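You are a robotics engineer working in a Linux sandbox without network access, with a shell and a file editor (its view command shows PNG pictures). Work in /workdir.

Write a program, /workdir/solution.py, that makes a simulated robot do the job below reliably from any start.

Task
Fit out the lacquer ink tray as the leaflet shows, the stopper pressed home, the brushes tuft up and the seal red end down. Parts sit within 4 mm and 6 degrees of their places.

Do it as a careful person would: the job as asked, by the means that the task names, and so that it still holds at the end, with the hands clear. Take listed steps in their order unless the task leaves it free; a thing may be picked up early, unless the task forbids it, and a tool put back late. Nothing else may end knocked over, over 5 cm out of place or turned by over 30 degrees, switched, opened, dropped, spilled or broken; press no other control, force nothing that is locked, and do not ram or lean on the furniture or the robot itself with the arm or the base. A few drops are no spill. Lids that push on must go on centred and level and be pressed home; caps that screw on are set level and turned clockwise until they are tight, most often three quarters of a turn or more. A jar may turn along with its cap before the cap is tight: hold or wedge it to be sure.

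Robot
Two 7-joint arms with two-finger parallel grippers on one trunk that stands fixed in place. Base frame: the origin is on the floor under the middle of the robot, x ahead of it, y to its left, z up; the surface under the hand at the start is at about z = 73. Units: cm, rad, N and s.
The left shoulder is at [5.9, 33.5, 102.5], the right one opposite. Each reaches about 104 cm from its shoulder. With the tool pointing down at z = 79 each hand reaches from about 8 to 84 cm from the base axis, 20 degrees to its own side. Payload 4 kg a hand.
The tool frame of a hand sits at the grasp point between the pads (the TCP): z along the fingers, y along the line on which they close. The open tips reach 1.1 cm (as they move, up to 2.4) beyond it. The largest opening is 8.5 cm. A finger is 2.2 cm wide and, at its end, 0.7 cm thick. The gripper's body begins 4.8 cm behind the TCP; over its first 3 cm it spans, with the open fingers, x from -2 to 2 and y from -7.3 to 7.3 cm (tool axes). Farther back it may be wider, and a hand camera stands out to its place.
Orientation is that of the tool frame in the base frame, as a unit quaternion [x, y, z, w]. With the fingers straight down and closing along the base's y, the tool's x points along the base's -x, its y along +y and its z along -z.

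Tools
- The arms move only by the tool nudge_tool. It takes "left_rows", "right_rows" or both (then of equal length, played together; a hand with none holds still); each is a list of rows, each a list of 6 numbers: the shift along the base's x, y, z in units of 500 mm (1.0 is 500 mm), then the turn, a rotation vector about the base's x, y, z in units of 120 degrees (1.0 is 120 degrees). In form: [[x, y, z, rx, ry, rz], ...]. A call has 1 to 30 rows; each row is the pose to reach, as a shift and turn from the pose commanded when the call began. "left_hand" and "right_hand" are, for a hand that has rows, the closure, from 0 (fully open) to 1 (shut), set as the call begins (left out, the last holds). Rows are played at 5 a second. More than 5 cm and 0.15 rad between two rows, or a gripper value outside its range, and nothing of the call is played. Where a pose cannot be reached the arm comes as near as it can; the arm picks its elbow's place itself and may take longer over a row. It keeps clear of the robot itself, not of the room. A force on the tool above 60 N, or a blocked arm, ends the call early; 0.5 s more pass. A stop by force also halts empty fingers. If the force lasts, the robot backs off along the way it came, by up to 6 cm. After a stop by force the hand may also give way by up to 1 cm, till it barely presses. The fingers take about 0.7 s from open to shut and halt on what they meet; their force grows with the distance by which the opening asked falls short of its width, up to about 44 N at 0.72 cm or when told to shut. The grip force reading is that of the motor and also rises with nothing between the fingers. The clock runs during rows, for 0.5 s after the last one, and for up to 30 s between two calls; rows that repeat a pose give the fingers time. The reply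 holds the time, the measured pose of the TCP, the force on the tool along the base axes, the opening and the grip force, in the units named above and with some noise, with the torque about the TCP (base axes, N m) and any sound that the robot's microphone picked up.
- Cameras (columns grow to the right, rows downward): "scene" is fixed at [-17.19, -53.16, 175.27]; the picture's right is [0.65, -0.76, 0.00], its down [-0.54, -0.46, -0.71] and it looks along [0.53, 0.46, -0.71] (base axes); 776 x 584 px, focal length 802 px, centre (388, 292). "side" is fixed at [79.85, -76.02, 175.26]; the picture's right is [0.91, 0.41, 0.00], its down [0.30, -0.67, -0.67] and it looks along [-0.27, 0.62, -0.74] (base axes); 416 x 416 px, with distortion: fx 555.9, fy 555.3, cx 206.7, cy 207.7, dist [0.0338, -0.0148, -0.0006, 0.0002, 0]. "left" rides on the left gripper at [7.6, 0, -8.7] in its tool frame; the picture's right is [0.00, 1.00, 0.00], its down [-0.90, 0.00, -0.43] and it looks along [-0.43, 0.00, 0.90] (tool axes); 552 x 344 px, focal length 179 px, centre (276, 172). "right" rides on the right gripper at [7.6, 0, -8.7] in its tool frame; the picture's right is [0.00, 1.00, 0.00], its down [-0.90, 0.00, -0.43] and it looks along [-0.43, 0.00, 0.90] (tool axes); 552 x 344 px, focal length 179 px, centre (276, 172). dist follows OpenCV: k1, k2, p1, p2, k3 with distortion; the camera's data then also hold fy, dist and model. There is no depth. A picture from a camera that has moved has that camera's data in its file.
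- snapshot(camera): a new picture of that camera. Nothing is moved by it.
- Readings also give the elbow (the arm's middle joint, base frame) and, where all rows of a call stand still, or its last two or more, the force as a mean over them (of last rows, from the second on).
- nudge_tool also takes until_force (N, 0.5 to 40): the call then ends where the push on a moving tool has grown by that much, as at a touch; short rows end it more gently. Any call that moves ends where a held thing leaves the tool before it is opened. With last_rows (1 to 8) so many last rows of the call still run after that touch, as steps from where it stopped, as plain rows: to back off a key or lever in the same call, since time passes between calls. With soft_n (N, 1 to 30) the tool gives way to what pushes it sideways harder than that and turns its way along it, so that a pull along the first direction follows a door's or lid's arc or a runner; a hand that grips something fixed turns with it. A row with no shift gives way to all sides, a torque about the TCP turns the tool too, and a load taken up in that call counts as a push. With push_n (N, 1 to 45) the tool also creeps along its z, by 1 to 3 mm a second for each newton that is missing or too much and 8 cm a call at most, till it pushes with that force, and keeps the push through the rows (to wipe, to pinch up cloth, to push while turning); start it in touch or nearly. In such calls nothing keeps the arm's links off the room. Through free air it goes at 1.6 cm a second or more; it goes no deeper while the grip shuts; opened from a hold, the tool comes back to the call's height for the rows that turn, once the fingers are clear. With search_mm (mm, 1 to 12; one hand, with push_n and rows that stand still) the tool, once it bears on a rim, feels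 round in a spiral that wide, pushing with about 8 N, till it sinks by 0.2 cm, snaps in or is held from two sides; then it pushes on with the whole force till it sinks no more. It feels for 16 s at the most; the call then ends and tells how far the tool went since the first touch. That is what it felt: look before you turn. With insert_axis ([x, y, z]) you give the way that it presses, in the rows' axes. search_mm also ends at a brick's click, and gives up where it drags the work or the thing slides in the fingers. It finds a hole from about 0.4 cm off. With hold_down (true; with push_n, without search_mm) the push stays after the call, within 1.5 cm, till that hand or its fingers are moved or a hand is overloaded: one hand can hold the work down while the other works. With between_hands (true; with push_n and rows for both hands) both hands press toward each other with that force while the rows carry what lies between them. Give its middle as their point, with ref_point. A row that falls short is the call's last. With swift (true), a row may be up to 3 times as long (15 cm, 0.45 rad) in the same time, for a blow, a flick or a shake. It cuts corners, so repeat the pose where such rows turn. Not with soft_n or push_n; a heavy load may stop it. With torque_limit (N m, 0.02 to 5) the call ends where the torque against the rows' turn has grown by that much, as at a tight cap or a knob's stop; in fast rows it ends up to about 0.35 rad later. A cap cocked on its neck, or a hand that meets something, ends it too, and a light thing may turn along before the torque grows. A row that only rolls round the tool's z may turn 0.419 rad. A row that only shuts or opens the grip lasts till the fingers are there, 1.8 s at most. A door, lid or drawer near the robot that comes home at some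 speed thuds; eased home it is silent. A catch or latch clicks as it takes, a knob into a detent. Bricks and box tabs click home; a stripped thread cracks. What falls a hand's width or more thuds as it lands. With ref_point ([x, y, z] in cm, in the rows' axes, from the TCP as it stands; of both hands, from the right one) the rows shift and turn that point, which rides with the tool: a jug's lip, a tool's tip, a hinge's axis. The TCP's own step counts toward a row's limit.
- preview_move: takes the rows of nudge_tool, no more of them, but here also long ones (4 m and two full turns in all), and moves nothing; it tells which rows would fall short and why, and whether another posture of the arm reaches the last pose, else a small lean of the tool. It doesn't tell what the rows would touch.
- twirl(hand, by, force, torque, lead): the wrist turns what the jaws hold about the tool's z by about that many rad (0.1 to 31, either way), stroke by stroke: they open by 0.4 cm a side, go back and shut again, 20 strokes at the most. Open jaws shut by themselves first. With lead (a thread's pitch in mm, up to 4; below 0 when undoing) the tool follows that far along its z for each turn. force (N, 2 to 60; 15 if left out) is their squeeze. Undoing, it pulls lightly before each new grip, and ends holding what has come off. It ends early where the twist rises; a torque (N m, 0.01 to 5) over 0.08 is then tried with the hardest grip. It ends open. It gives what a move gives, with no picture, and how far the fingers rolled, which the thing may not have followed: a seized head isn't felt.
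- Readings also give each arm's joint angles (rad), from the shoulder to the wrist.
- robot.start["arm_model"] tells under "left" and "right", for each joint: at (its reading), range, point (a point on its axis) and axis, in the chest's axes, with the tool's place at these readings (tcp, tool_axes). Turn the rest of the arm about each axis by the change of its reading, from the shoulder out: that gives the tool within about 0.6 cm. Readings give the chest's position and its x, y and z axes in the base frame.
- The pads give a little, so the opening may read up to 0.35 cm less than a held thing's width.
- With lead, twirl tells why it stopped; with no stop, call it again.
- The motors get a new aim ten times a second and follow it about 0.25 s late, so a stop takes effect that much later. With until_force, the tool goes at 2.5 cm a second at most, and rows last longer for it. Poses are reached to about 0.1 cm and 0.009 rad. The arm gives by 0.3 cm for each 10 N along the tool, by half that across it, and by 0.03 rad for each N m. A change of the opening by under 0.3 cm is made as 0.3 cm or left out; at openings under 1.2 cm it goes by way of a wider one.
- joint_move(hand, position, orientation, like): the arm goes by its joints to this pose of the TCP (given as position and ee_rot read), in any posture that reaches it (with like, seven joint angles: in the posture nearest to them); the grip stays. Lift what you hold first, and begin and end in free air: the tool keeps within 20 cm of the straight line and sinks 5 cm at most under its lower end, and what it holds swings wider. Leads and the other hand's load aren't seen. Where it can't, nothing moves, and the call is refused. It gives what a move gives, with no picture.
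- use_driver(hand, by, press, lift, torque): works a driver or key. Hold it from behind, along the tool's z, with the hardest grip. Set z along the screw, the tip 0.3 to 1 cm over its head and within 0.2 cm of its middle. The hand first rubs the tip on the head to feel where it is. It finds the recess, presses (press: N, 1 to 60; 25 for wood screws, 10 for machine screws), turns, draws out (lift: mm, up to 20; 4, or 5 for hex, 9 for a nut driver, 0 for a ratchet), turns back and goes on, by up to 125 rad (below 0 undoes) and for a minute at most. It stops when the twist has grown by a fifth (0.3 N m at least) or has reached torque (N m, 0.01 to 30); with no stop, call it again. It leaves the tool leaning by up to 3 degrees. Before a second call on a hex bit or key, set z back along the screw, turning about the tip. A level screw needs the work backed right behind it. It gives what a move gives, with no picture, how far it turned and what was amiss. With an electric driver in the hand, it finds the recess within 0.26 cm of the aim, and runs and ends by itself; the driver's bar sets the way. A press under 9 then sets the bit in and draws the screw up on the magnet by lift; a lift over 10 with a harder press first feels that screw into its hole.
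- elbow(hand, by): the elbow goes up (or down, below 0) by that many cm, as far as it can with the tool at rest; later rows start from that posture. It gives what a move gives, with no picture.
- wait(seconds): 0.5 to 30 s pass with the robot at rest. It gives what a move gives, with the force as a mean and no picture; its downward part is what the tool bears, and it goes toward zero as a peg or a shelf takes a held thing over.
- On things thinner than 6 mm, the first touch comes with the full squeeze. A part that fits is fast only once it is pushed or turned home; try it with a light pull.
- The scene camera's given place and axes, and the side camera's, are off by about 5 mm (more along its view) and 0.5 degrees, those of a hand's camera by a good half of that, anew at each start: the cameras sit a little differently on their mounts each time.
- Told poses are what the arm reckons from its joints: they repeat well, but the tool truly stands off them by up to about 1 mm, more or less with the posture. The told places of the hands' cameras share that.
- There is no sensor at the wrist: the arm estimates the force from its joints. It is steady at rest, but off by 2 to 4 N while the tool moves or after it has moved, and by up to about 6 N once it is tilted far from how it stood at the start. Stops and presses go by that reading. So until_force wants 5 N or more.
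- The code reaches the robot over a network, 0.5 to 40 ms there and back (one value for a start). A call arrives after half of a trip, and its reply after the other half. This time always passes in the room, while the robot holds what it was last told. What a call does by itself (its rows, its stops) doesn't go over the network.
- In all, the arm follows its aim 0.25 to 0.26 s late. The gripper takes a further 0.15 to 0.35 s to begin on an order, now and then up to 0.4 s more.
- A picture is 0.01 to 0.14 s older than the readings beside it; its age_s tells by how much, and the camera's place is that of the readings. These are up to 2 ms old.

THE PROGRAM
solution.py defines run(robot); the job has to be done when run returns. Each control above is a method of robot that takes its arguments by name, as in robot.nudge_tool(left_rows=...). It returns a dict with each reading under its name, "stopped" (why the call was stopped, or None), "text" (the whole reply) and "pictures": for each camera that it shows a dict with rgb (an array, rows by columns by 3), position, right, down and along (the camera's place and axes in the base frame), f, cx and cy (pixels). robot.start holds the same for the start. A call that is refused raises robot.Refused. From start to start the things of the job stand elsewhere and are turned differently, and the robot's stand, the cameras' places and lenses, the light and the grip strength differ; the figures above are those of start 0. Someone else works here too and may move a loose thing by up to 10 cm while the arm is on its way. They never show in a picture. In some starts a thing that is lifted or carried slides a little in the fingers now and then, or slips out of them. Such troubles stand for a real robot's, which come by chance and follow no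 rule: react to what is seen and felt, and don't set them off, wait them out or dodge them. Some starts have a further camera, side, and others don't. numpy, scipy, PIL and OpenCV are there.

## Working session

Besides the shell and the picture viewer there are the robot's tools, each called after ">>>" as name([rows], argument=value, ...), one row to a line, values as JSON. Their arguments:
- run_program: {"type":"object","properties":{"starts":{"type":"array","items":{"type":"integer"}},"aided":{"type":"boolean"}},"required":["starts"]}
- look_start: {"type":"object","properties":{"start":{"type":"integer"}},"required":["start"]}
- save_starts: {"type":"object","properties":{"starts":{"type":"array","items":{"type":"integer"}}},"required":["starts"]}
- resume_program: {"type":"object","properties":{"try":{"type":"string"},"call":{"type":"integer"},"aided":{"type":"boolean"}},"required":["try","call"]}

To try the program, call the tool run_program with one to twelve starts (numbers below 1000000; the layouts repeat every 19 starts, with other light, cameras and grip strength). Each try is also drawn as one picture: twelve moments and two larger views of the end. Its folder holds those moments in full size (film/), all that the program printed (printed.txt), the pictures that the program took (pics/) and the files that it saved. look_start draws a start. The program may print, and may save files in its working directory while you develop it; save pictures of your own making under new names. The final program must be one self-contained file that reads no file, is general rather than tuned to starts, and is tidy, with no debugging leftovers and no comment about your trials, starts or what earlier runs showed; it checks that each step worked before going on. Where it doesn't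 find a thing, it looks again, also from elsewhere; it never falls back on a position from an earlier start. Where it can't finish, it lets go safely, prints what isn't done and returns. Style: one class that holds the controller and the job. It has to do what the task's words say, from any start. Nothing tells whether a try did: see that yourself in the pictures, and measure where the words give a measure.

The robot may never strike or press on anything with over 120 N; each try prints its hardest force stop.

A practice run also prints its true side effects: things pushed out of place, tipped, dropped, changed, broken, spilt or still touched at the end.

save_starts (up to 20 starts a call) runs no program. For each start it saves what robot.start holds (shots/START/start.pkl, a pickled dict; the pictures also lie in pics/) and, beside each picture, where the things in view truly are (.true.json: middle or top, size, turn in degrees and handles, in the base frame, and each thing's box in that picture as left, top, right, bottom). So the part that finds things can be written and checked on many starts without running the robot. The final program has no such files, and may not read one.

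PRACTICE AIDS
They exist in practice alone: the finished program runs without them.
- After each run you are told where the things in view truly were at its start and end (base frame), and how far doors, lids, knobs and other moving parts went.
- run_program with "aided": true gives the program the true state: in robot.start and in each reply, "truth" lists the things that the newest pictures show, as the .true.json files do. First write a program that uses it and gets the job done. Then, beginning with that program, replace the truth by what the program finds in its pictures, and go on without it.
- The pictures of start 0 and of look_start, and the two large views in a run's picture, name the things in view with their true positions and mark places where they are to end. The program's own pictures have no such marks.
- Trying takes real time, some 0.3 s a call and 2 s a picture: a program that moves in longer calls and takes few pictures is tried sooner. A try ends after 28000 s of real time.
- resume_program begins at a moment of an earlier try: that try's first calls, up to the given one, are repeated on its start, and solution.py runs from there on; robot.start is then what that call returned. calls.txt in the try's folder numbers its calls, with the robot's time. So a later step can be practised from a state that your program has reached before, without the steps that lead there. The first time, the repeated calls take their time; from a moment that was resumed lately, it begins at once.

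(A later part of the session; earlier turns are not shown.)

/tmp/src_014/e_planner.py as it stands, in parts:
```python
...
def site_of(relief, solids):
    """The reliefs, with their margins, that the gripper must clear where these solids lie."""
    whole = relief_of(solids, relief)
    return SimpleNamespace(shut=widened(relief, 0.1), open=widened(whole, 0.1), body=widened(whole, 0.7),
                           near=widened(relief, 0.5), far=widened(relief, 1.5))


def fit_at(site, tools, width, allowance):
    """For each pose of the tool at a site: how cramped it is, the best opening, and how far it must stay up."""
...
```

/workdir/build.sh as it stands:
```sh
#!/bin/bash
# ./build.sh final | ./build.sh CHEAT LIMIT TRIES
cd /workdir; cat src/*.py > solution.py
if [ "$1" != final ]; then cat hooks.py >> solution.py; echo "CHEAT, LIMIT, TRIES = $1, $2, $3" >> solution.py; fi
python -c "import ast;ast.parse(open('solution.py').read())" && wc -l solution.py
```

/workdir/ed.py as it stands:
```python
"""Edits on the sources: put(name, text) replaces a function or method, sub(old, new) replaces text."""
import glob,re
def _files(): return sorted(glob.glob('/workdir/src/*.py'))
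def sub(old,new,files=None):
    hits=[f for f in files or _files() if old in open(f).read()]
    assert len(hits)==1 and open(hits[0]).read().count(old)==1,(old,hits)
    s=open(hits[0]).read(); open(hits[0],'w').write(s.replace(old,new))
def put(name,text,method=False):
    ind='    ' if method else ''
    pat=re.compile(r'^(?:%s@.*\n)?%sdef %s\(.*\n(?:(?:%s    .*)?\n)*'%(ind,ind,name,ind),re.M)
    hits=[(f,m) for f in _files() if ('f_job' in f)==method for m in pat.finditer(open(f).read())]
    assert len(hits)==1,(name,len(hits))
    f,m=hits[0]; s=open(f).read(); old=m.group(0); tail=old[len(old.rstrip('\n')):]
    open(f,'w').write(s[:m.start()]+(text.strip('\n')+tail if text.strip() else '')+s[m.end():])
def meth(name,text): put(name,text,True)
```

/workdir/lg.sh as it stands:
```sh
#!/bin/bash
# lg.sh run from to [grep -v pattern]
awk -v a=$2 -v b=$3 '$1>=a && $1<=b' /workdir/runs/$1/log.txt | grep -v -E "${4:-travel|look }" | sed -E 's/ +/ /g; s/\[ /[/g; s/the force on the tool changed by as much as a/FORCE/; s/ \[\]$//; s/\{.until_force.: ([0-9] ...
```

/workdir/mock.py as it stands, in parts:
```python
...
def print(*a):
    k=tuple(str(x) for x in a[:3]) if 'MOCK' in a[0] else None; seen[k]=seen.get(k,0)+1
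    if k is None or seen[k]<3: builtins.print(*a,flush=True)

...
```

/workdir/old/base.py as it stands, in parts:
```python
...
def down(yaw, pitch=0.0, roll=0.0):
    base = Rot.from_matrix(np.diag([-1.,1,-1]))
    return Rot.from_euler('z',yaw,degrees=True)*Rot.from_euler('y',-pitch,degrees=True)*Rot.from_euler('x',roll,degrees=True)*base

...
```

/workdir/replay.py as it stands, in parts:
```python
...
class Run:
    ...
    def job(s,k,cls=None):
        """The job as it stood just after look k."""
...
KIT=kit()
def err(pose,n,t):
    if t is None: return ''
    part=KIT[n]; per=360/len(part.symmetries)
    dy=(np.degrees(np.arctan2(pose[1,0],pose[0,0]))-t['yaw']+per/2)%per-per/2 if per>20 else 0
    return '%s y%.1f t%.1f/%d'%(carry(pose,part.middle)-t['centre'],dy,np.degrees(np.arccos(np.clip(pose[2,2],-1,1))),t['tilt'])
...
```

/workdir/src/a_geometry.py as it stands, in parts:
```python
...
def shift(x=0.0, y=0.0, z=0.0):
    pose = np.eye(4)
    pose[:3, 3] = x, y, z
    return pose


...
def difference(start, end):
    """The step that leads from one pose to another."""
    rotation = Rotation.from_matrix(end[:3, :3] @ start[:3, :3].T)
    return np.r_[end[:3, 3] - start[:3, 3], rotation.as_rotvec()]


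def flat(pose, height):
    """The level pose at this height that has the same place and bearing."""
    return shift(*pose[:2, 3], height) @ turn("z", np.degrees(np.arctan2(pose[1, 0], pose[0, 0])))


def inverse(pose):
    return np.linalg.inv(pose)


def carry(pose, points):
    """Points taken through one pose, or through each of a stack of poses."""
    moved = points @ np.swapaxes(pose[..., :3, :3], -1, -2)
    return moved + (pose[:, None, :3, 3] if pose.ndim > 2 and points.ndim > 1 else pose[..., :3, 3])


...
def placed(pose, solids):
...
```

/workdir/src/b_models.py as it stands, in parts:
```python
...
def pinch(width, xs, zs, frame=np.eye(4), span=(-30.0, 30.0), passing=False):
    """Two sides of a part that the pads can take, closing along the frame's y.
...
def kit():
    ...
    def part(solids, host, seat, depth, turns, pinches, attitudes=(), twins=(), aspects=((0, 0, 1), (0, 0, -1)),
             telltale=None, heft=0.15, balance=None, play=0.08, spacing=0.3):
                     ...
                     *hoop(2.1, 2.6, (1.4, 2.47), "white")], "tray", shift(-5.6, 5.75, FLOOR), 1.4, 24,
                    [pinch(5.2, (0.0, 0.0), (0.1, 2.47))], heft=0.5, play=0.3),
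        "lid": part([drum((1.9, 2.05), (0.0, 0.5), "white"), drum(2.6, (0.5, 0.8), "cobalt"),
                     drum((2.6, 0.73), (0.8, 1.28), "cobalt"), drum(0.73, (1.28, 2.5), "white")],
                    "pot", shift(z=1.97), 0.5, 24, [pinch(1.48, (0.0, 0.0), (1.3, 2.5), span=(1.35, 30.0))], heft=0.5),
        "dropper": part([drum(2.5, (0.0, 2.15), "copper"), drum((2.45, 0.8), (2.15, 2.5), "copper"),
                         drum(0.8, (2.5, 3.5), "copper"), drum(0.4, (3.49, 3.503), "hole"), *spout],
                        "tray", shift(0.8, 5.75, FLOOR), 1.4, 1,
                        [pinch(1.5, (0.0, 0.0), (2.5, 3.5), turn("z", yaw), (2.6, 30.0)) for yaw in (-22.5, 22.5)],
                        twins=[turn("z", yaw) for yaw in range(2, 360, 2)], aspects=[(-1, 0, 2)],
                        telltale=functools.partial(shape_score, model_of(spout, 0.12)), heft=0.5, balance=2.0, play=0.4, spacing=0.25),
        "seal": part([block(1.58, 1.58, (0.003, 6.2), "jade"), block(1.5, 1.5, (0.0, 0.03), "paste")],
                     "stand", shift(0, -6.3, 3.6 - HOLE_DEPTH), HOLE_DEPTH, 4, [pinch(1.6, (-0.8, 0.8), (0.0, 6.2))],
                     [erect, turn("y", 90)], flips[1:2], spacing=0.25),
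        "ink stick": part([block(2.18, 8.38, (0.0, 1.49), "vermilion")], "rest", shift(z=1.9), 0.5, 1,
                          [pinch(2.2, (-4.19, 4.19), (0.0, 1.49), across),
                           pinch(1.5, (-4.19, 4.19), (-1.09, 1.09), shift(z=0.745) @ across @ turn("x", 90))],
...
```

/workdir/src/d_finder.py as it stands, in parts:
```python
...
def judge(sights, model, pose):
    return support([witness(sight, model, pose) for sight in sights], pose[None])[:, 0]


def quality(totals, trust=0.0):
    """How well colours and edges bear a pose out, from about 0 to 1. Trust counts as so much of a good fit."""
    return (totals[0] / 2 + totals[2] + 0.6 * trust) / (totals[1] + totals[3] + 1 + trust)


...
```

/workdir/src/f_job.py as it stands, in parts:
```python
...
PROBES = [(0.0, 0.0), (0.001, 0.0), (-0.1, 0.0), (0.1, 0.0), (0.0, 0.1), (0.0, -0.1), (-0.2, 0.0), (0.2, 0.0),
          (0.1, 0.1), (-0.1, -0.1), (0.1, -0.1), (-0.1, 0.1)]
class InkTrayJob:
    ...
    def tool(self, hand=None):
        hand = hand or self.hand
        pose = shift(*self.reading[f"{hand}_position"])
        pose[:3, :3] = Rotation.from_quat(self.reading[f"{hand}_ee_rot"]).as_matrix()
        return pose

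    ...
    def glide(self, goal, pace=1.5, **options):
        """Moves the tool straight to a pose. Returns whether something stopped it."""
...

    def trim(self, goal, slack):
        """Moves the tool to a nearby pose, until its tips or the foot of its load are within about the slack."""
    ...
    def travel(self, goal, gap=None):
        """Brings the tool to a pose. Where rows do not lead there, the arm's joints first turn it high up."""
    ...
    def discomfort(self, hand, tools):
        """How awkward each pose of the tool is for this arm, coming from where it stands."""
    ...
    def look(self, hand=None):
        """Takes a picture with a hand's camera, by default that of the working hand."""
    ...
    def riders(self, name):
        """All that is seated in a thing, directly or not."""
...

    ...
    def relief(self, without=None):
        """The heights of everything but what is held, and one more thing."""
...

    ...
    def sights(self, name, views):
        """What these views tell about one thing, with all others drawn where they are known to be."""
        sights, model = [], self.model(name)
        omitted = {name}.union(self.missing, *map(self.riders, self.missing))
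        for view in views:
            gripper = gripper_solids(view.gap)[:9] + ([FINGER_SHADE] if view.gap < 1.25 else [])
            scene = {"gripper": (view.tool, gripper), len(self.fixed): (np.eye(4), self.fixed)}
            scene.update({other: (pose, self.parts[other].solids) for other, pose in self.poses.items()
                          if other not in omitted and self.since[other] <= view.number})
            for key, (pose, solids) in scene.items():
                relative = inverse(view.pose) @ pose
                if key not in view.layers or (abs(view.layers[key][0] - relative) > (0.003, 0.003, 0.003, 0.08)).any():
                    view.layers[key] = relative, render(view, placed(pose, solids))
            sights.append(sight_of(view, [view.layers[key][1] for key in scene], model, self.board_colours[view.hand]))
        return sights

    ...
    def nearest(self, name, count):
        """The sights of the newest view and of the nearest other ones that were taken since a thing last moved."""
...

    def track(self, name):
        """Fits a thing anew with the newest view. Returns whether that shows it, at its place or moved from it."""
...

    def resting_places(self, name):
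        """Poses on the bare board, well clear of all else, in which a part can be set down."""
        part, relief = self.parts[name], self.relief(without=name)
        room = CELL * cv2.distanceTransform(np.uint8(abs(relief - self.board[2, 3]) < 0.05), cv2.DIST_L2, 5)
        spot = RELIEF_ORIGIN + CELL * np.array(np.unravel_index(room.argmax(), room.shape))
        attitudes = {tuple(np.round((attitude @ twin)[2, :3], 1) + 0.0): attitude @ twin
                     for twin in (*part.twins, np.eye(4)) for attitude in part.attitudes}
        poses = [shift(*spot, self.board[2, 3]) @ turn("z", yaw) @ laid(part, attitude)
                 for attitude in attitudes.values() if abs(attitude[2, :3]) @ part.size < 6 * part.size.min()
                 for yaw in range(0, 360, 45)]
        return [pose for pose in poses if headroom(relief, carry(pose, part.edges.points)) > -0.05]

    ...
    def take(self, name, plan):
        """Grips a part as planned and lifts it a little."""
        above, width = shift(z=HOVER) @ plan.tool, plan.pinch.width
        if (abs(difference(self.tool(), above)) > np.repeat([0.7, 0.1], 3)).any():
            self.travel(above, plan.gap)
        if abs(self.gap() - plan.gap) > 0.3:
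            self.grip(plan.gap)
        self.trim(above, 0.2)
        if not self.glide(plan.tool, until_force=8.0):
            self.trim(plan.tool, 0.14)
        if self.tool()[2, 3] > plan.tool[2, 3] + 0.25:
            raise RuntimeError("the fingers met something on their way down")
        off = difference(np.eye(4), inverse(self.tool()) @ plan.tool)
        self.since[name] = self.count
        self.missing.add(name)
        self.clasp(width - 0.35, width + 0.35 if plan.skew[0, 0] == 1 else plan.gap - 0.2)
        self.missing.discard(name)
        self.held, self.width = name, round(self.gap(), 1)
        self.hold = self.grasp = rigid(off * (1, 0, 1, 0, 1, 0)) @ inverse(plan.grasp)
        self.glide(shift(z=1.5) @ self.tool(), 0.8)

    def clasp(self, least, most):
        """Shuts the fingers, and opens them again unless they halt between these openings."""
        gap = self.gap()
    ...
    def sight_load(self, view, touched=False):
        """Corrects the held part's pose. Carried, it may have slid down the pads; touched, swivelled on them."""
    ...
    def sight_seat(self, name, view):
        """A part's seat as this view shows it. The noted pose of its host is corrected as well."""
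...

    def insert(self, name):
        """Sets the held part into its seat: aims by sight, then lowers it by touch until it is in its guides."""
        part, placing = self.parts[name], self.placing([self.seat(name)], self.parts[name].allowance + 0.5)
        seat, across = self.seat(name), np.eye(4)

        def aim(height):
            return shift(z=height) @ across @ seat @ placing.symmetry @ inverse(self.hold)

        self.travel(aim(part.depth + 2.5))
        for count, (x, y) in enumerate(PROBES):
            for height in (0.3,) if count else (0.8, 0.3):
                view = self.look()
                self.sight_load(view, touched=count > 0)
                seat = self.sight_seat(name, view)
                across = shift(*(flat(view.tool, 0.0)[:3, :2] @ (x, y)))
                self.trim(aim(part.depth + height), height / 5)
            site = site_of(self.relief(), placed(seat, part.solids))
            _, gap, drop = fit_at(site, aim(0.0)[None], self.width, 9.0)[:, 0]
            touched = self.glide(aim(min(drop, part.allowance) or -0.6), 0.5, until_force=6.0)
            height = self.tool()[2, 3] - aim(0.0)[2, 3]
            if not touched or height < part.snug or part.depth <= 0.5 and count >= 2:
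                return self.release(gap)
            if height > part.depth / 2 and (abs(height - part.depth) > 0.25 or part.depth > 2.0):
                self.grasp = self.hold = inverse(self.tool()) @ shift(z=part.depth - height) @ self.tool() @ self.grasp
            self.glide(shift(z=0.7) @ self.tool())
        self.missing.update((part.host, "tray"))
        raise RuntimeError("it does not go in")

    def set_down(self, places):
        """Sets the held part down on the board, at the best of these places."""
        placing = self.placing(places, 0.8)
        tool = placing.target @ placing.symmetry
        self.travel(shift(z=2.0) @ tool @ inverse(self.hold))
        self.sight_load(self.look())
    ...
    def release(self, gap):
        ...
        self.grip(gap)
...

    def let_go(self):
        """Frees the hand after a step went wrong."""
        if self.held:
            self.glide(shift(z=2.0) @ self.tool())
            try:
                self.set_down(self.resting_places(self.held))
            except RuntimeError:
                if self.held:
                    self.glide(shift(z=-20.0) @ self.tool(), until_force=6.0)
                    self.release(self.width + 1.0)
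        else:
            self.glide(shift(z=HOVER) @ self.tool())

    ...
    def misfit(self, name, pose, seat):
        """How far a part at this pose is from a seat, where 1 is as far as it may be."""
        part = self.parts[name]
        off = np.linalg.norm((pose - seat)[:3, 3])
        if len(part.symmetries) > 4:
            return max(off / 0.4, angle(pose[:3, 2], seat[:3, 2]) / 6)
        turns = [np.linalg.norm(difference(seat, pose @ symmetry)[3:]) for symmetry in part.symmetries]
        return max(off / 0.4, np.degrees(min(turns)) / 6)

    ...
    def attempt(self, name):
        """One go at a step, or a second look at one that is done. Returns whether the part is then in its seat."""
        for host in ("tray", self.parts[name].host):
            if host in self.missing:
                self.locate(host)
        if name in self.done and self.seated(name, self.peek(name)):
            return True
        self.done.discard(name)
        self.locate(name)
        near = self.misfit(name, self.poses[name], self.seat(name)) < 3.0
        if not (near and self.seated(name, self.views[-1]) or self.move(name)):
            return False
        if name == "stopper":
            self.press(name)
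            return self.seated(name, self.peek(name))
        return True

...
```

```bash
cd /workdir && cat src/e_planner.py && grep -n "MAX_LEAN" src/*.py | head -3; cat > t_tmp.py <<'E'
from replay import *
r=Run('015_start38'); j=r.job(88); n='black brush'
P=j.resting_places(n); print(len(P)); part=KIT[n]
for p in P:
    tools=p@part.symmetries@inverse(j.hold)
    cost,gaps,drops=fit_at(site_of(j.relief(),placed(p,part.solids)),tools,j.width,0.8)
    d=j.discomfort(j.hand,tools); lean=np.degrees(np.arccos(-tools[:,2,2]))
    print(p[:3,3],p[:3,2],cost.min(),d.min(),lean.min())
E
./py t_tmp.py
```

```text
# ----------------------------------------------------------------------------------- planning

MAX_LEAN, FULL_GAP = 65.0, 8.52
CAMERA_PLACE = np.array([7.6, 0.0, -10.0])
ROW_UNITS = np.repeat([50.0, np.radians(120)], 3)


@functools.lru_cache(maxsize=None)
def gripper_points(gap):
    """Points on the pads' ends, on the whole fingers, and on the body of the gripper."""
    solids = gripper_solids(gap)
    pads = np.vstack([solid.corners for solid in solids[:2]])
    fingers = [solid.corners for solid in solids[:8]] + [edge_points([solid], 0.5).points for solid in solids[:6]]
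    fingers += [edge_points([solid], 0.9).points for solid in solids[6:8]]
    body = [solid.corners for solid in solids[8:]] + [face_points(solids[6:], 1.3).points]
    body = np.vstack(body)
    return np.float32(pads[pads[:, 2] > 0]), np.float32(np.vstack(fingers)), np.float32(body[body[:, 2] < -4.7])


def grasps_of(part, pinch):
    """Poses of the tool in the part's frame, by direction and by place, and how insecure each hold is."""
    low, high = np.array([(pinch.xs[k], 0.0, pinch.zs[k]) for k in (0, 1)])
    xs, zs = (np.linspace(a - 1.05, b + 1.05, 2 * round((b - a + 2.1) / 0.3) + 1) if b - a < 4
              else np.linspace(a, b, 17) for a, b in (pinch.xs, pinch.zs))
    places = np.array([(x, 0.0, z) for x in xs for z in zs])
    flips = (0, 180) if len(part.symmetries) % 2 else (0,)
    turns = np.array([turn("y", pitch) @ turn("z", flip) for pitch in range(0, 360, 15) for flip in flips])
    tools = rigid(np.c_[places, 0 * places]) @ turns[:, None] @ shift(z=1.1 - fingertip(pinch.width))
    contacts = np.clip(places, low, high)
    x, _, z = np.moveaxis((contacts - places) @ turns[:, :3, :3], -1, 0)
    bite = np.min([1.1 - abs(x), 1.1 - z, (1.8 - abs(x) - z) / np.sqrt(2)], 0)
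    cost = 0.6 / np.maximum(bite, 0.1) ** 2 + part.heft * np.linalg.norm(carry(pinch.frame, contacts) - part.balance, axis=1)
    pad = tools[..., 2, :] @ np.c_[gripper_solids(pinch.width)[0].corners, np.ones(12)].T
    cost[(bite < 0.3) | (pad.min(-1) < pinch.span[0]) | (pad.max(-1) > pinch.span[1])] = np.inf
    clarity = (unit(carry(pinch.frame @ turns, CAMERA_PLACE)) @ part.aspects.T).max(1)
    cost += 2.0 * (clarity.max() - clarity)[:, None]
    return pinch.frame @ tools, cost


def site_of(relief, solids):
    """The reliefs, with their margins, that the gripper must clear where these solids lie."""
    whole = relief_of(solids, relief)
    return SimpleNamespace(shut=widened(relief, 0.1), open=widened(whole, 0.1), body=widened(whole, 0.7),
                           near=widened(relief, 0.5), far=widened(relief, 1.5))


def fit_at(site, tools, width, allowance):
    """For each pose of the tool at a site: how cramped it is, the best opening, and how far it must stay up."""
    tools, options = np.float32(tools), []
    shut = carry(tools, gripper_points(width)[1])
    for slack, cost in ((1.6, 0.0), (0.7, 0.6)):
        gap = float(np.clip(width + slack, 1.4, FULL_GAP))
        fingers, body = (carry(tools, points) for points in gripper_points(gap)[1:])
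        drop = np.max([0.12 - headroom(site.shut, shut), 0.12 - headroom(site.open, fingers),
                       0.6 - headroom(site.body, body), np.zeros(len(tools))], 0)
        cost += (0.8 * (headroom(site.near, fingers) + drop < 0) + 0.8 * (headroom(site.far, body) + drop < 1.2)
                 + 0.5 * (drop > 0) + 2.5 * drop)
        options.append([np.where(drop > allowance, np.inf, cost), np.full(len(tools), gap), drop])
    return np.where(options[0][0] <= options[1][0], *options)


def cheapest(own, ends, examine, limit):
    """The row of least cost and its best column at each end, or None if it costs more than the limit.

    The tables of the ends hold lower bounds; examine(end, rows, columns) gives what is still to be added.
    """
    checked = [np.zeros(table.shape, bool) for table in ends]
    for batch in itertools.count(20, 10):
        totals = own + sum(table.min(1) for table in ends)
        rows = np.argsort(totals)[:batch]
        rows = rows[totals[rows] < limit]
        if not len(rows):
            return None
        columns = [table[rows].argmin(1) for table in ends]
        fresh = [~marks[rows, picks] for marks, picks in zip(checked, columns)]
        if not any(flags[0] for flags in fresh):
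            return totals[rows[0]], rows[0], [picks[0] for picks in columns]
        for end, flags in enumerate(fresh):
            if flags.any():
                index = rows[flags], columns[end][flags]
                ends[end][index] += examine(end, *index)
                checked[end][index] = True


def straight(start, end):
    """Closely spaced poses from one to another."""
    return stepped(start, np.linspace(0, 1, 400)[:, None] * difference(start, end))


def sweeps(start, end, home):
    """The ways from one pose to another, each with how much of a detour it is.

    They turn either way round: as the tool leans, or upright in between, or also drawn toward a home place.
    """
    shares = np.linspace(0, 1, 400)[:, None]
    relative = Rotation.from_matrix(end[:3, :3] @ start[:3, :3].T)
    yaw = 2 * np.arctan2(*relative.as_quat(canonical=True)[2:])
    swing = (Rotation.from_rotvec([0, 0, -yaw]) * relative).as_rotvec()
    shifts, bulge = shares * (end - start)[:3, 3], np.clip(4 * np.minimum(shares, 1 - shares), 0, 1)
    for total in (yaw, yaw - np.copysign(2 * np.pi, yaw)):
        turns = Rotation.from_rotvec(shares * (0, 0, total)) * Rotation.from_rotvec(shares * swing)
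        axes = turns.apply(start[:3, 2])
        righting = unit(np.cross(axes, (0, 0, -1))) * np.arccos(np.clip(-axes[:, 2:], -1, 1))
        for righted, drawn in ((0, 0.0), (0, 0.4), (1, 0.0), (1, 0.4)):
            steps = np.c_[shifts + drawn * bulge * (home - start[:3, 3] - shifts) * (1, 1, 0),
                          (Rotation.from_rotvec(righted * bulge * righting) * turns).as_rotvec()]
            yield stepped(start, steps), righted, drawn + 0.05 * abs(total)


def paced(poses, pace):
    """Rows along closely spaced poses, at most the pace apart, and closer at both ends."""
    turns = Rotation.from_matrix(poses[:, :3, :3])
    lengths = np.maximum(np.linalg.norm(np.diff(poses[:, :3, 3], axis=0), axis=1) / pace,
                         (turns[1:] * turns[:-1].inv()).magnitude() / 0.12).cumsum()
    middles = np.arange(int(lengths[-1] + 3) if lengths[-1] > 0.5 else 1) + 0.5
    marks = np.minimum(np.minimum(middles, middles[::-1]) / 2, 1).cumsum()
    return list(poses[1:][np.searchsorted(lengths, lengths[-1] * marks[:-1] / marks[-1])]) + [poses[-1]]
src/e_planner.py:5:MAX_LEAN, FULL_GAP = 65.0, 8.52
src/f_job.py:157:        usable = ((lean < MAX_LEAN) & (np.minimum(tools[..., 1, 3] * SIDE[hand], wrists[..., 1] * SIDE[hand]) > -22)
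8
[40.7 29.  74.4] [1. 0. 0.] inf inf 61.53008908218613
[43.25 22.85 74.4 ] [0.71 0.71 0.  ] inf 1.2322415021715427 61.53008908218613
[49.4 20.3 74.4] [0. 1. 0.] inf 1.0811413348483048 61.53008908218613
[55.55 22.85 74.4 ] [-0.71  0.71  0.  ] inf 3.9651275786172313 61.53008908218613
[58.1 29.  74.4] [-1.  0.  0.] inf inf 61.53008908218613
[55.55 35.15 74.4 ] [-0.71 -0.71  0.  ] inf 2.5615291746381956 61.53008908218613
[49.4 37.7 74.4] [-0. -1.  0.] inf 1.3768555633337491 61.53008908218613
[43.25 35.15 74.4 ] [ 0.71 -0.71  0.  ] inf 2.4157055775202743 61.53008908218613
```

```bash
cd /workdir && for s in 014_start24 014_start29 014_start33 014_start36 015_start35 015_start27 015_start38 015_start40 015_start41 015_start44; do echo "== $s"; awk '/=== attempt/{p=($0~/brush/)} p' runs/$s/log.txt | grep -E "take |sunk|  load" | awk '/take/{c=0; print; next} /load/{c++; if(c<=2)print; next} {if(c<=3)print}' | sed -E 's/ +/ /g; s/\[ /[/g; s/cost [0-9.]+ //; s/gap.*err/err/; s/yaw 0.0 //; s/load \[\]/L/' | awk '/take/{printf "\n"} {$1=""; printf "%s |", $0}' | cut -c1-330; echo; done 2>&1 | grep -E "==|black"
```

```text
== 014_start24
 take black brush right lean 30 err [-0.04 -0.11 -0.01] tilt 0.1/0 | L [-0. -0.01 0.01] [0.02 -0.43 -0.02] err [0.08 -0.15 -0.04] tilt 0.5/0 | L [-0. -0.01 0.01] [0.02 -0.35 -0.02] err [0.02 -0.11 -0.06] tilt 0.1/0 | sunk to [0.04 0.01 0.01] |
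== 014_start29
 take black brush right lean 30 err [0.03 0.07 0.01] tilt 0.0/0 | L [-0.01 0.02 0.01] [-0.05 -0.68 0.03] err [0.03 0.12 0.03] tilt 0.7/0 | L [0.86 0.02 1.63] [-0.06 -0.96 0.03] err [-0.02 0.01 -1.81] tilt 0.6/1 | sunk to [-0.02 -0.02 -0.6 ] |
== 014_start33
 take black brush right lean 30 err [-0.01 -0.01 -0.01] tilt 0.1/0 | L [-0.01 0. 0.01] [-0.03 -1.02 0.02] err [-0.06 0.02 0.07] tilt 0.9/0 | L [-0.01 0. 0.01] [-0.01 -0.89 0.01] err [-0.05 0.04 0.02] tilt 0.1/0 | sunk to [0.01 -0.05 0.11] |
== 014_start36
 take black brush right lean 30 err [0.04 -0.12 -0.04] tilt 0.0/0 | L [0. 0.02 0.01] [-0.06 0.11 0.04] err [0.2 -0.09 -0.15] tilt 0.2/0 | L [0. 0.01 0.01] [-0.03 0.19 0.02] err [0.24 -0.15 -0.09] tilt 0.4/0 | sunk to [0.07 0.07 2.68] | sunk to [-0.01 0.02 2.67] |
== 015_start35
 take black brush right lean 30 err [-0.03 -0.07 0.04] tilt 0.1/0 | L [0. 0.02 0.01] [-0.06 0.11 0.04] err [0.07 -0.01 0.1 ] tilt 0.5/0 | L [-0.01 0.01 0.01] [-0.01 -0.79 0.01] err [0.04 -0.03 0.18] tilt 0.9/0 | sunk to [0.07 0.07 2.71] | sunk to [-0.01 -0.03 2.67] |
== 015_start27
 take black brush right lean 30 err [0.01 -0. 0.03] tilt 0.0/0 | L [-0.01 -0.01 0.01] [0. -0.47 -0.01] err [0.01 0.02 0.04] tilt 0.3/0 | L [-0.01 -0.01 0.01] [0.01 -0.62 -0.01] err [0.03 0.02 0.04] tilt 0.3/0 | sunk to [0.04 0.01 -0.05] |
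== 015_start38
 take black brush left lean 30 err [0.32 -0.17 -0.1 ] tilt 0.3/0 | L [0.15 -0. 0.29] [0. -0.66 -0. ] err [0.26 0.13 -0.42] tilt 0.5/1 | L [-0.01 0. 0.01] [-0. -0.9 0. ] err [0.28 0.19 -0.43] tilt 0.3/1 | sunk to [-0.05 -0.05 2.29] | sunk to [-0.02 -0.01 2.66] |
 !! FAIL black brush the fingers cannot take it where it lies |
 !! FAIL black brush the fingers cannot take it where it lies |
 !! FAIL black brush the fingers cannot take it where it lies |
== 015_start40
 take black brush left lean 30 err [0.19 -0.01 -0.04] tilt 0.4/0 | L [0.07 -0.02 0.15] [0.06 -0.7 -0.04] err [0.19 0.09 -0.24] tilt 0.9/0 | L [-0. -0.02 0.01] [0.06 -0.37 -0.04] err [0.12 0.06 -0.19] tilt 0.3/1 | sunk to [0.02 -0. 2.46] | sunk to [-0.04 -0.05 2.7 ] |
== 015_start41
 take black brush right lean 30 err [-0.03 -0.03 0.01] tilt 0.0/0 | L [-0. -0. 0.01] [0.02 -0.11 -0.01] err [-0.01 -0.12 0.1 ] tilt 0.3/0 | L [-0. -0. 0.01] [0.01 -0.27 -0.01] err [-0. -0.09 0.02] tilt 0.6/1 | sunk to [-0.01 -0.01 0.01] |
== 015_start44
 take black brush right lean 30 err [0.03 -0.05 0.03] tilt 0.1/0 | L [-0.01 0. 0.01] [-0.01 -1.37 0.01] err [0.03 0.12 -0.01] tilt 1.5/0 | L [-0.02 0. 0.01] [0.02 -1.54 -0.01] err [0.04 0.05 0.01] tilt 0.4/1 | sunk to [-0.02 -0.02 -0.03] |
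 take black brush left lean 42 err [0.06 -0.04 0.13] tilt 4.0/4 | L [0.03 0. 0.02] [0.02 1.11 -0.02] err [-0.01 -0.17 0.1 ] tilt 1.4/1 | L [0.18 0. 0.18] [0.02 -1.77 -0.02] err [0.09 0.04 -0.09] tilt 3.1/2 | sunk to [0.05 0.03 2.51] | sunk to [0.06 -0.04 -0.07] |
```

```bash
cd /workdir && cat > t_tmp.py <<'E'
from ed import *
meth('insert','''
    def insert(self, name):
        """Sets the held part into its seat: aims by sight, then lowers it by touch until it is in its guides.

        Sight leaves open how far off the part's foot is; a touch on the rim tells that, too.
        """
        part, placing = self.parts[name], self.placing([self.seat(name)], self.parts[name].allowance + 0.5)
        seat, across, standoff = self.seat(name), np.eye(4), 1.8 if part.depth > 2.0 else 0.8

        def aim(height):
            return shift(z=height) @ across @ seat @ placing.symmetry @ inverse(self.hold)

        self.travel(aim(part.depth + 2.5))
        for count, (x, y) in enumerate(PROBES):
            for height in (0.3,) if count else (standoff, 0.3):
                view = self.look()
                self.sight_load(view, touched=count > 0)
                seat = self.sight_seat(name, view)
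                across = shift(*(flat(view.tool, 0.0)[:3, :2] @ (x, y)))
                self.trim(aim(part.depth + height), min(height / 5, 0.16))
            site = site_of(self.relief(), placed(seat, part.solids))
            _, gap, drop = fit_at(site, aim(0.0)[None], self.width, 9.0)[:, 0]
            touched = self.glide(aim(min(drop, part.allowance) or -0.6), 0.5, until_force=6.0)
            height = self.tool()[2, 3] - aim(0.0)[2, 3]
            if not touched or height < part.snug or part.depth <= 0.5 and count >= 2:
                return self.release(gap)
            if height > part.depth / 2 and (abs(height - part.depth) > 0.25 or part.depth > 2.0):
                ray = (self.cameras[self.hand] - self.hold)[:3, 3]
                self.grasp = self.hold = shift(*ray * (part.depth - height) / (self.tool()[2, :3] @ ray)) @ self.hold
            self.glide(shift(z=standoff) @ self.tool())
        self.missing.update((part.host, "tray"))
        raise RuntimeError("it does not go in")
''')
sub('''        omitted = {name}.union(self.missing, *map(self.riders, self.missing))
''','''        lost = self.missing.difference(self.riders(name))
        omitted = {name}.union(lost, *map(self.riders, lost))
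''')
sub('''    def resting_places(self, name):
        """Poses on the bare board, well clear of all else, in which a part can be set down."""''','''    def resting_places(self, name, slenderness=6.0):
        """Poses on the bare board, well clear of all else, in which a part can be set down, unless it is too slender."""''')
sub("@ part.size < 6 * part.size.min()","@ part.size < slenderness * part.size.min()")
sub("self.set_down(self.resting_places(self.held))","self.set_down(self.resting_places(self.held, 6.0 if len(self.parts[self.held].symmetries) <= 4 else np.inf))")
sub('''        off = np.linalg.norm((pose - seat)[:3, 3])
''','''        off = max(np.linalg.norm(carry(pose, point) - carry(seat, point)) for point in (np.zeros(3), part.middle * (0, 0, 1)))
''')
sub("self.seat(name)) < 3.0","self.seat(name)) < 1.2")
sub('''        self.glide(shift(z=1.5) @ self.tool(), 0.8)
''','''        self.glide(shift(z=1.5) @ self.tool(), 0.8)
        if self.gap() > width + 0.1 and len(self.parts[name].symmetries) <= 4:
            raise RuntimeError("it sits askew in the fingers")
''')
sub("[pinch(1.5, (0.0, 0.0), (2.5, 3.5)","[pinch(1.56, (0.0, 0.0), (2.5, 3.5)")
E
./py t_tmp.py && ./build.sh False 1300 5 && cat > t_tmp.py <<'E'
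from replay import *
r=Run('015_start38'); j=r.job(91); print(j.missing)
import dev
old=quality
print(j.track('tray'), quality(judge(j.nearest('tray',1),KIT['tray'],j.poses['tray'])), err(j.poses['tray'],'tray',r.S[91]['truth']['tray']))
j=r.job(88); n='black brush'
p=j.placing(j.resting_places(n,np.inf),0.8); print(p.cost,p.target[:3,3],p.target[:3,2])
E
./py t_tmp.py; cat dev.py | head -20
```

```text
2038 solution.py
{'stand'}
True 0.5256752029087223 [ 0.03 -0.07 -0.07] y0.1 t0.0/0
0.8133344170767267 [49.4 29.  73.9] [0. 0. 1.]
import pickle,time,sys,glob,os
os.environ.setdefault('OMP_NUM_THREADS','1'); os.environ.setdefault('OPENBLAS_NUM_THREADS','1')
from truth import SHORT,load as load_truth
from mont import mont
for f in sorted(glob.glob('/workdir/src/*.py')): exec(compile(open(f).read(),f,'exec'))
cv2.setNumThreads(1)
np.set_printoptions(precision=2,suppress=True,linewidth=200)
NAME={'short':'short divider','long':'long divider','stone':'inkstone','stick':'ink stick','bamboo':'bamboo brush','black':'black brush','red':'red brush','ink tray':'tray'}
def nm(n): n=SHORT.get(n,n); return NAME.get(n,n)
def toolpose(r,h):
    T=shift(*r[h+'_position']); T[:3,:3]=Rotation.from_quat(r[h+'_ee_rot']).as_matrix(); return T
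def mkview(v,k=0):
    w=view_of(v['pic']); w.rgb=v['pic']['rgb']; w.hand=v['cam']; w.tag=v['tag']; w.number=k
    w.tool=toolpose(v['read'],w.hand); w.gap=v['read'][w.hand+'_finger_gap']; w.truth={nm(t['name']):t for t in v['truth'] or []}; w.read=v['read']
    return w
def load_raw(run): return pickle.load(open(f'/workdir/runs/{run}/views.pkl','rb'))
def load_views(run): return [mkview(v,k) for k,v in enumerate(load_raw(run)['views'])]
def tpose(t): return shift(t['centre'][0],t['centre'][1],t['foot_top_z'][0])@turn('z',t['yaw'])
def overlay(w,items,box=None,s=4,gain=0.7,pad=12):
    P=[]
```

```bash
cd /workdir && ./py -c "
from ed import *
sub('self.resting_places(self.held, 6.0 if len(self.parts[self.held].symmetries) <= 4 else np.inf)','self.resting_places(self.held, np.inf)')" && ./build.sh False 1300 5; W=190 ./lg.sh 015_start40 290 385 "look |trim|seat " | head -60;  W=190 ./lg.sh 015_start41 350 400 "look |trim|seat " | head -40
```

```text
2038 solution.py
 291 travel l [56.48 29.14 77.72] [-0.3 -0.17 -0.94] miss [-0.02 0.01 -0.03] [1. -4. -2.] q [0.06 0.98 0.17 1.26 -0.31 1.25 -0.32] [0.17 1.22 -0.66] c 0.0
 291 track stopper True [0.61 0.62 0.61 0.62 0.62] err [0.01 0.09 -0.03] yaw 0.0 tilt 94.0/94
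 291 resolve stopper True err [0.01 0.09 -0.03] yaw 0.0 tilt 94.0/94
 300 travel l [62.59 32.87 79.55] [0.07 -0.01 -1. ] miss [-0.06 -0.04 -0.05] [1. -5. 1.] q [-0.2 0.86 -0.34 1.45 0.34 0.82 1.44] [0.46 0.84 1.35] c 0.0
 300 track stopper True [0.52 0.55 0.54 0.55 0.55] err [0.01 0.08 -0.02] yaw 0.0 tilt 94.0/94
 300 resolve stopper True err [0.01 0.08 -0.02] yaw 0.0 tilt 94.0/94
 300 take stopper left cost 4.0 lean 4 gap 3.98 grasp [1.13 -1.63 1.19] [-0.5 0.87 -0. ] err [0.01 0.08 -0.02] yaw 0.0 tilt 94.0/94
 304 nudge l u8 [62.57 32.86 76.54] F [1.9, 1.8, 1.1] gap 4.05 0.1
 306 held 2.4 26.8 [1.8, 1.0, 0.3]
 306 !! set down stopper
 310 nudge l {} [58.07 30.76 79.08] F [2.8, 2.4, 0.1] gap 0.0 19.8 the held thing left the tool; the commanded p
 310 !! FAIL stopper it slipped from the fingers
 311 === attempt stopper
 311 !! search stopper 0
 312 travel l [58.38 31.05 86.07] [0. 0. -1.] miss [-0.02 -0.06 -0.03] [1. 2. -1.] q [-0.01 0.69 -0.08 1.5 0.07 0.96 0.7 ] [0.4 1.01 0.44] c 0.0
 319 travel l [58.13 30.52 86.07] [0. 0. -1.] miss [-0.01 0.02 -0. ] [2. 8. 0.] q [0.43 0.74 0.65 1.53 -0.5 1.03 -1.74] [0.4 1.01 -2.46] c 0.0
 319 find stopper 2 q 0.39 m 10 err [0.02 -0.03 0.03] yaw 0.0 tilt 94.0/94
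 327 travel l [57.63 35.14 78.82] [-0.32 0.56 -0.77] miss [-0.04 0. 0.09] [1. 4. 3.] q [0.28 1.11 0.09 1.08 0.41 1.45 0.68] [0.78 1.6 0.47] c 0.0
 327 track stopper True [0.39 0.6 0.57 0.6 0.6 ] err [0.06 -0.06 0.01] yaw 0.0 tilt 94.0/94
 327 resolve stopper True err [0.06 -0.06 0.01] yaw 0.0 tilt 94.0/94
 333 travel l [59.78 30.76 79.62] [0.06 0.04 -1. ] miss [0.04 0.07 -0.01] [-2. 3. 1.] q [0. 0.79 -0.11 1.56 0.19 0.75 0.7 ] [0.55 0.83 0.42] c 0.0
 333 track stopper True [0.54 0.51 0.54 0.51 0.51] err [0.1 -0.1 0.01] yaw 0.0 tilt 94.0/94
 333 resolve stopper True err [0.1 -0.1 0.01] yaw 0.0 tilt 94.0/94
 333 take stopper left cost 3.7 lean 4 gap 3.98 grasp [0.68 -1.93 1.19] [-0.5 0.87 -0. ] err [0.1 -0.1 0.01] yaw 0.0 tilt 94.0/94
 336 nudge l u8 [59.81 30.81 76.65] F [0.9, 0.1, 0.7] gap 3.99 0.0
 339 held 2.4 26.9 [0.1, -0.1, 0.3]
 339 !! set down stopper
 342 nudge l {} [55.72 29.24 79.08] F [1.5, -0.6, 0.5] gap 0.0 20.9 the held thing left the tool; the commanded p
 342 !! FAIL stopper it slipped from the fingers
 343 === attempt stopper
 343 !! search stopper 0
 345 travel l [55.45 29.69 86.07] [0. 0. -1.] miss [0.02 0.02 0.04] [0. 0. -2.] q [0.05 0.63 -0.02 1.61 0.01 0.9 0.45] [0.41 0.96 0.11] c 0.0
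 350 travel l [55.57 29.14 86.07] [0. 0. -1.] miss [0.03 -0.1 -0. ] [2. 2. 0.] q [-0.35 0.76 -0.72 1.58 0.56 1.02 2.6 ] [0.6 1.03 2.58] c 0.0
 350 find stopper 2 q 0.47 m 16 err [0.02 0.1 0.02] yaw 0.0 tilt 94.0/94
 359 travel l [49.3 28.77 77.71] [-0.33 0.09 -0.94] miss [-0.05 0.08 0.03] [4. 6. -4.] q [0.19 0.87 0.11 1.51 -0.04 1.1 0.18] [0.4 1.17 -0.19] c 0.0
 359 track stopper True [0.69 0.67 0.69 0.67 0.67] err [0.07 0.05 0.01] yaw 0.0 tilt 94.0/94
 359 resolve stopper True err [0.07 0.05 0.01] yaw 0.0 tilt 94.0/94
 365 travel l [56.23 28.92 79.2 ] [-0.05 -0.75 -0.66] miss [-0.13 -0.01 -0.08] [-2. 4. 3.] q [-0.78 1.22 -0.83 1.43 -0.03 1. 1.94] [-0.49 1.08 2.28] c 0.0
 365 track stopper True [0.59 0.6 0.58 0.6 0.6 ] err [0.06 0.04 0.01] yaw 0.0 tilt 94.0/94
 365 resolve stopper True err [0.06 0.04 0.01] yaw 0.0 tilt 94.0/94
 365 take stopper left cost 4.9 lean 49 gap 2.9000000000000004 grasp [-1.75 0. 3.35] [0.71 0. -0.71] err [0.06 0.04 0.01] yaw 0.0 tilt 94.0/94
 369 nudge l u8 [56.13 28.87 76.23] F [1.9, -0.9, 3.7] gap 2.88 0.1
 372 held 1.32 26.9 [0.7, 0.3, 0.3]
 377 travel l [50.86 -0.32 83.74] [0.36 0.61 -0.71] miss [-0.02 0.03 -0.06] [-1. -1. -2.] q [0.95 1.05 -0.1 1.12 0.77 1.47 0.8 ] [0.98 1.59 0.69] c 0.0
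 377 load [] [0.07 -0. 0.05] [-0.04 0.18 0.04] err [0.06 -0.02 -0.01] yaw 0.0 tilt 0.2/3
 378 load [] [0.08 0. 0.1 ] [-0.02 -2.37 0.02] err [0.1 -0.04 -0.04] yaw 0.0 tilt 2.9/2
 378 !! slid stopper [0.08 0. 0.1 ] -2.4
 383 nudge l u6 [51.03 -0.39 80.84] F [1.3, -0.2, 1.6] gap 1.32 26.6 the force on the tool changed by as much as w
 383 sunk to [0.06 -0.03 0.22]
 385 seated stopper True [0.49 0.52] misfit 0.52 err [0.19 0.25 -0.16] yaw 0.0 tilt 0.1/0
 352 travel r [54.64 8.09 79.61] [-0.07 0.02 -1. ] miss [0.05 0.02 0. ] [-0. 1. 1.] q [0.55 1.07 -0.32 0.96 0.24 1.19 0.45] [0.31 1.2 0.42] c 0.0
 352 track stopper True [0.52 0.51 0.52 0.51 0.51] err [0. -0.09 0.03] yaw 0.0 tilt 94.0/94
 352 resolve stopper True err [0. -0.09 0.03] yaw 0.0 tilt 94.0/94
 352 take stopper right cost 2.9 lean 4 gap 3.98 grasp [-1.48 -1.43 1.19] [0.87 0.5 -0. ] err [0. -0.09 0.03] yaw 0.0 tilt 94.0/94
 357 nudge r u8 [54.41 7.6 76.58] F [1.8, 0.5, 1.5] gap 4.0 0.1
 360 held 2.41 39.3 [-0.8, 0.7, -0.8]
 360 !! set down stopper
 362 travel r [43.93 6.64 78.59] [-0.05 0.05 -1. ] miss [-0.01 -0.03 -0.03] [-2. -1. -6.] q [0.64 0.86 -0.21 1.45 0.12 0.85 -0.07] [0.36 0.88 -0.26] c 0.0
 362 load [] [0.04 -0.02 0.03] [0.01 -0.06 -0. ] err [0.01 -0.02 0.05] yaw 0.0 tilt 94.1/93
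 365 nudge r u6 [43.98 6.63 76.72] F [-1.7, -1.0, 0.0] gap 2.41 40.0
 368 === attempt stopper
 371 travel r [45.79 0.27 77.74] [0.09 -0.33 -0.94] miss [-0.01 -0.03 -0.03] [5. -8. 3.] q [0.72 0.96 -0.27 1.35 0.55 1.15 0.63] [0.68 1.19 0.54] c 0.0
 371 track stopper True [0.63 0.64 0.63 0.64 0.64] err [-0.08 0.05 0.03] yaw 0.0 tilt 94.0/94
 371 resolve stopper True err [-0.08 0.05 0.03] yaw 0.0 tilt 94.0/94
 375 travel r [45.83 5.53 79.22] [-0.53 0.53 -0.66] miss [-0.02 0.01 -0.02] [-1. 8. -0.] q [-0.05 1.37 -1.03 1.21 0.22 1.13 1.76] [-0.47 1.2 2.2 ] c 0.0
 375 track stopper True [0.53 0.52 0.54 0.52 0.52] err [-0.08 0.04 0.02] yaw 0.0 tilt 94.0/94
 375 resolve stopper True err [-0.08 0.04 0.02] yaw 0.0 tilt 94.0/94
 375 take stopper right cost 4.1 lean 49 gap 2.9000000000000004 grasp [-1.75 0. 3.35] [0.71 0. -0.71] err [-0.08 0.04 0.02] yaw 0.0 tilt 94.0/94
 378 nudge r u8 [45.77 5.55 76.26] F [-1.4, 0.1, 2.1] gap 2.87 0.1
 382 nudge r {} [45.8 5.61 77.65] F [-0.9, 2.5, -0.6] gap 0.0 32.0 the held thing left the tool; the commanded p
 382 !! FAIL stopper it slipped from the fingers
 383 === attempt stopper
 383 !! search stopper 0
 386 travel r [44.25 6.88 85.99] [0. 0. -1.] miss [0.06 0.08 -0.05] [1. 4. -3.] q [0.4 0.9 -0.81 1.36 0.67 1.16 1.6 ] [0.39 1.07 1.79] c 0.0
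 393 travel r [44.15 7.5 85.99] [0. 0. -1.] miss [-0.01 -0.06 0.06] [-4. 0. 2.] q [0.75 0.76 -0.1 1.36 0.08 1.02 -0.87] [0.39 1.07 -1.09] c 0.0
 393 find stopper 2 q 0.47 m 16 err [-0.01 0.01 0.04] yaw 0.0 tilt 94.0/94
 398 travel r [43.53 11.49 78.75] [-0.17 0.62 -0.77] miss [-0.05 0.04 0.01] [3. -2. 3.] q [0.3 0.94 -0.37 1.67 -0.81 0.53 -1.11] [-0.98 0.61 -0.99] c 0.1
 398 track stopper True [0.58 0.58 0.58 0.58 0.58] err [-0.04 0.04 0.04] yaw 0.0 tilt 94.0/94
 398 resolve stopper True err [-0.04 0.04 0.04] yaw 0.0 tilt 94.0/94
```

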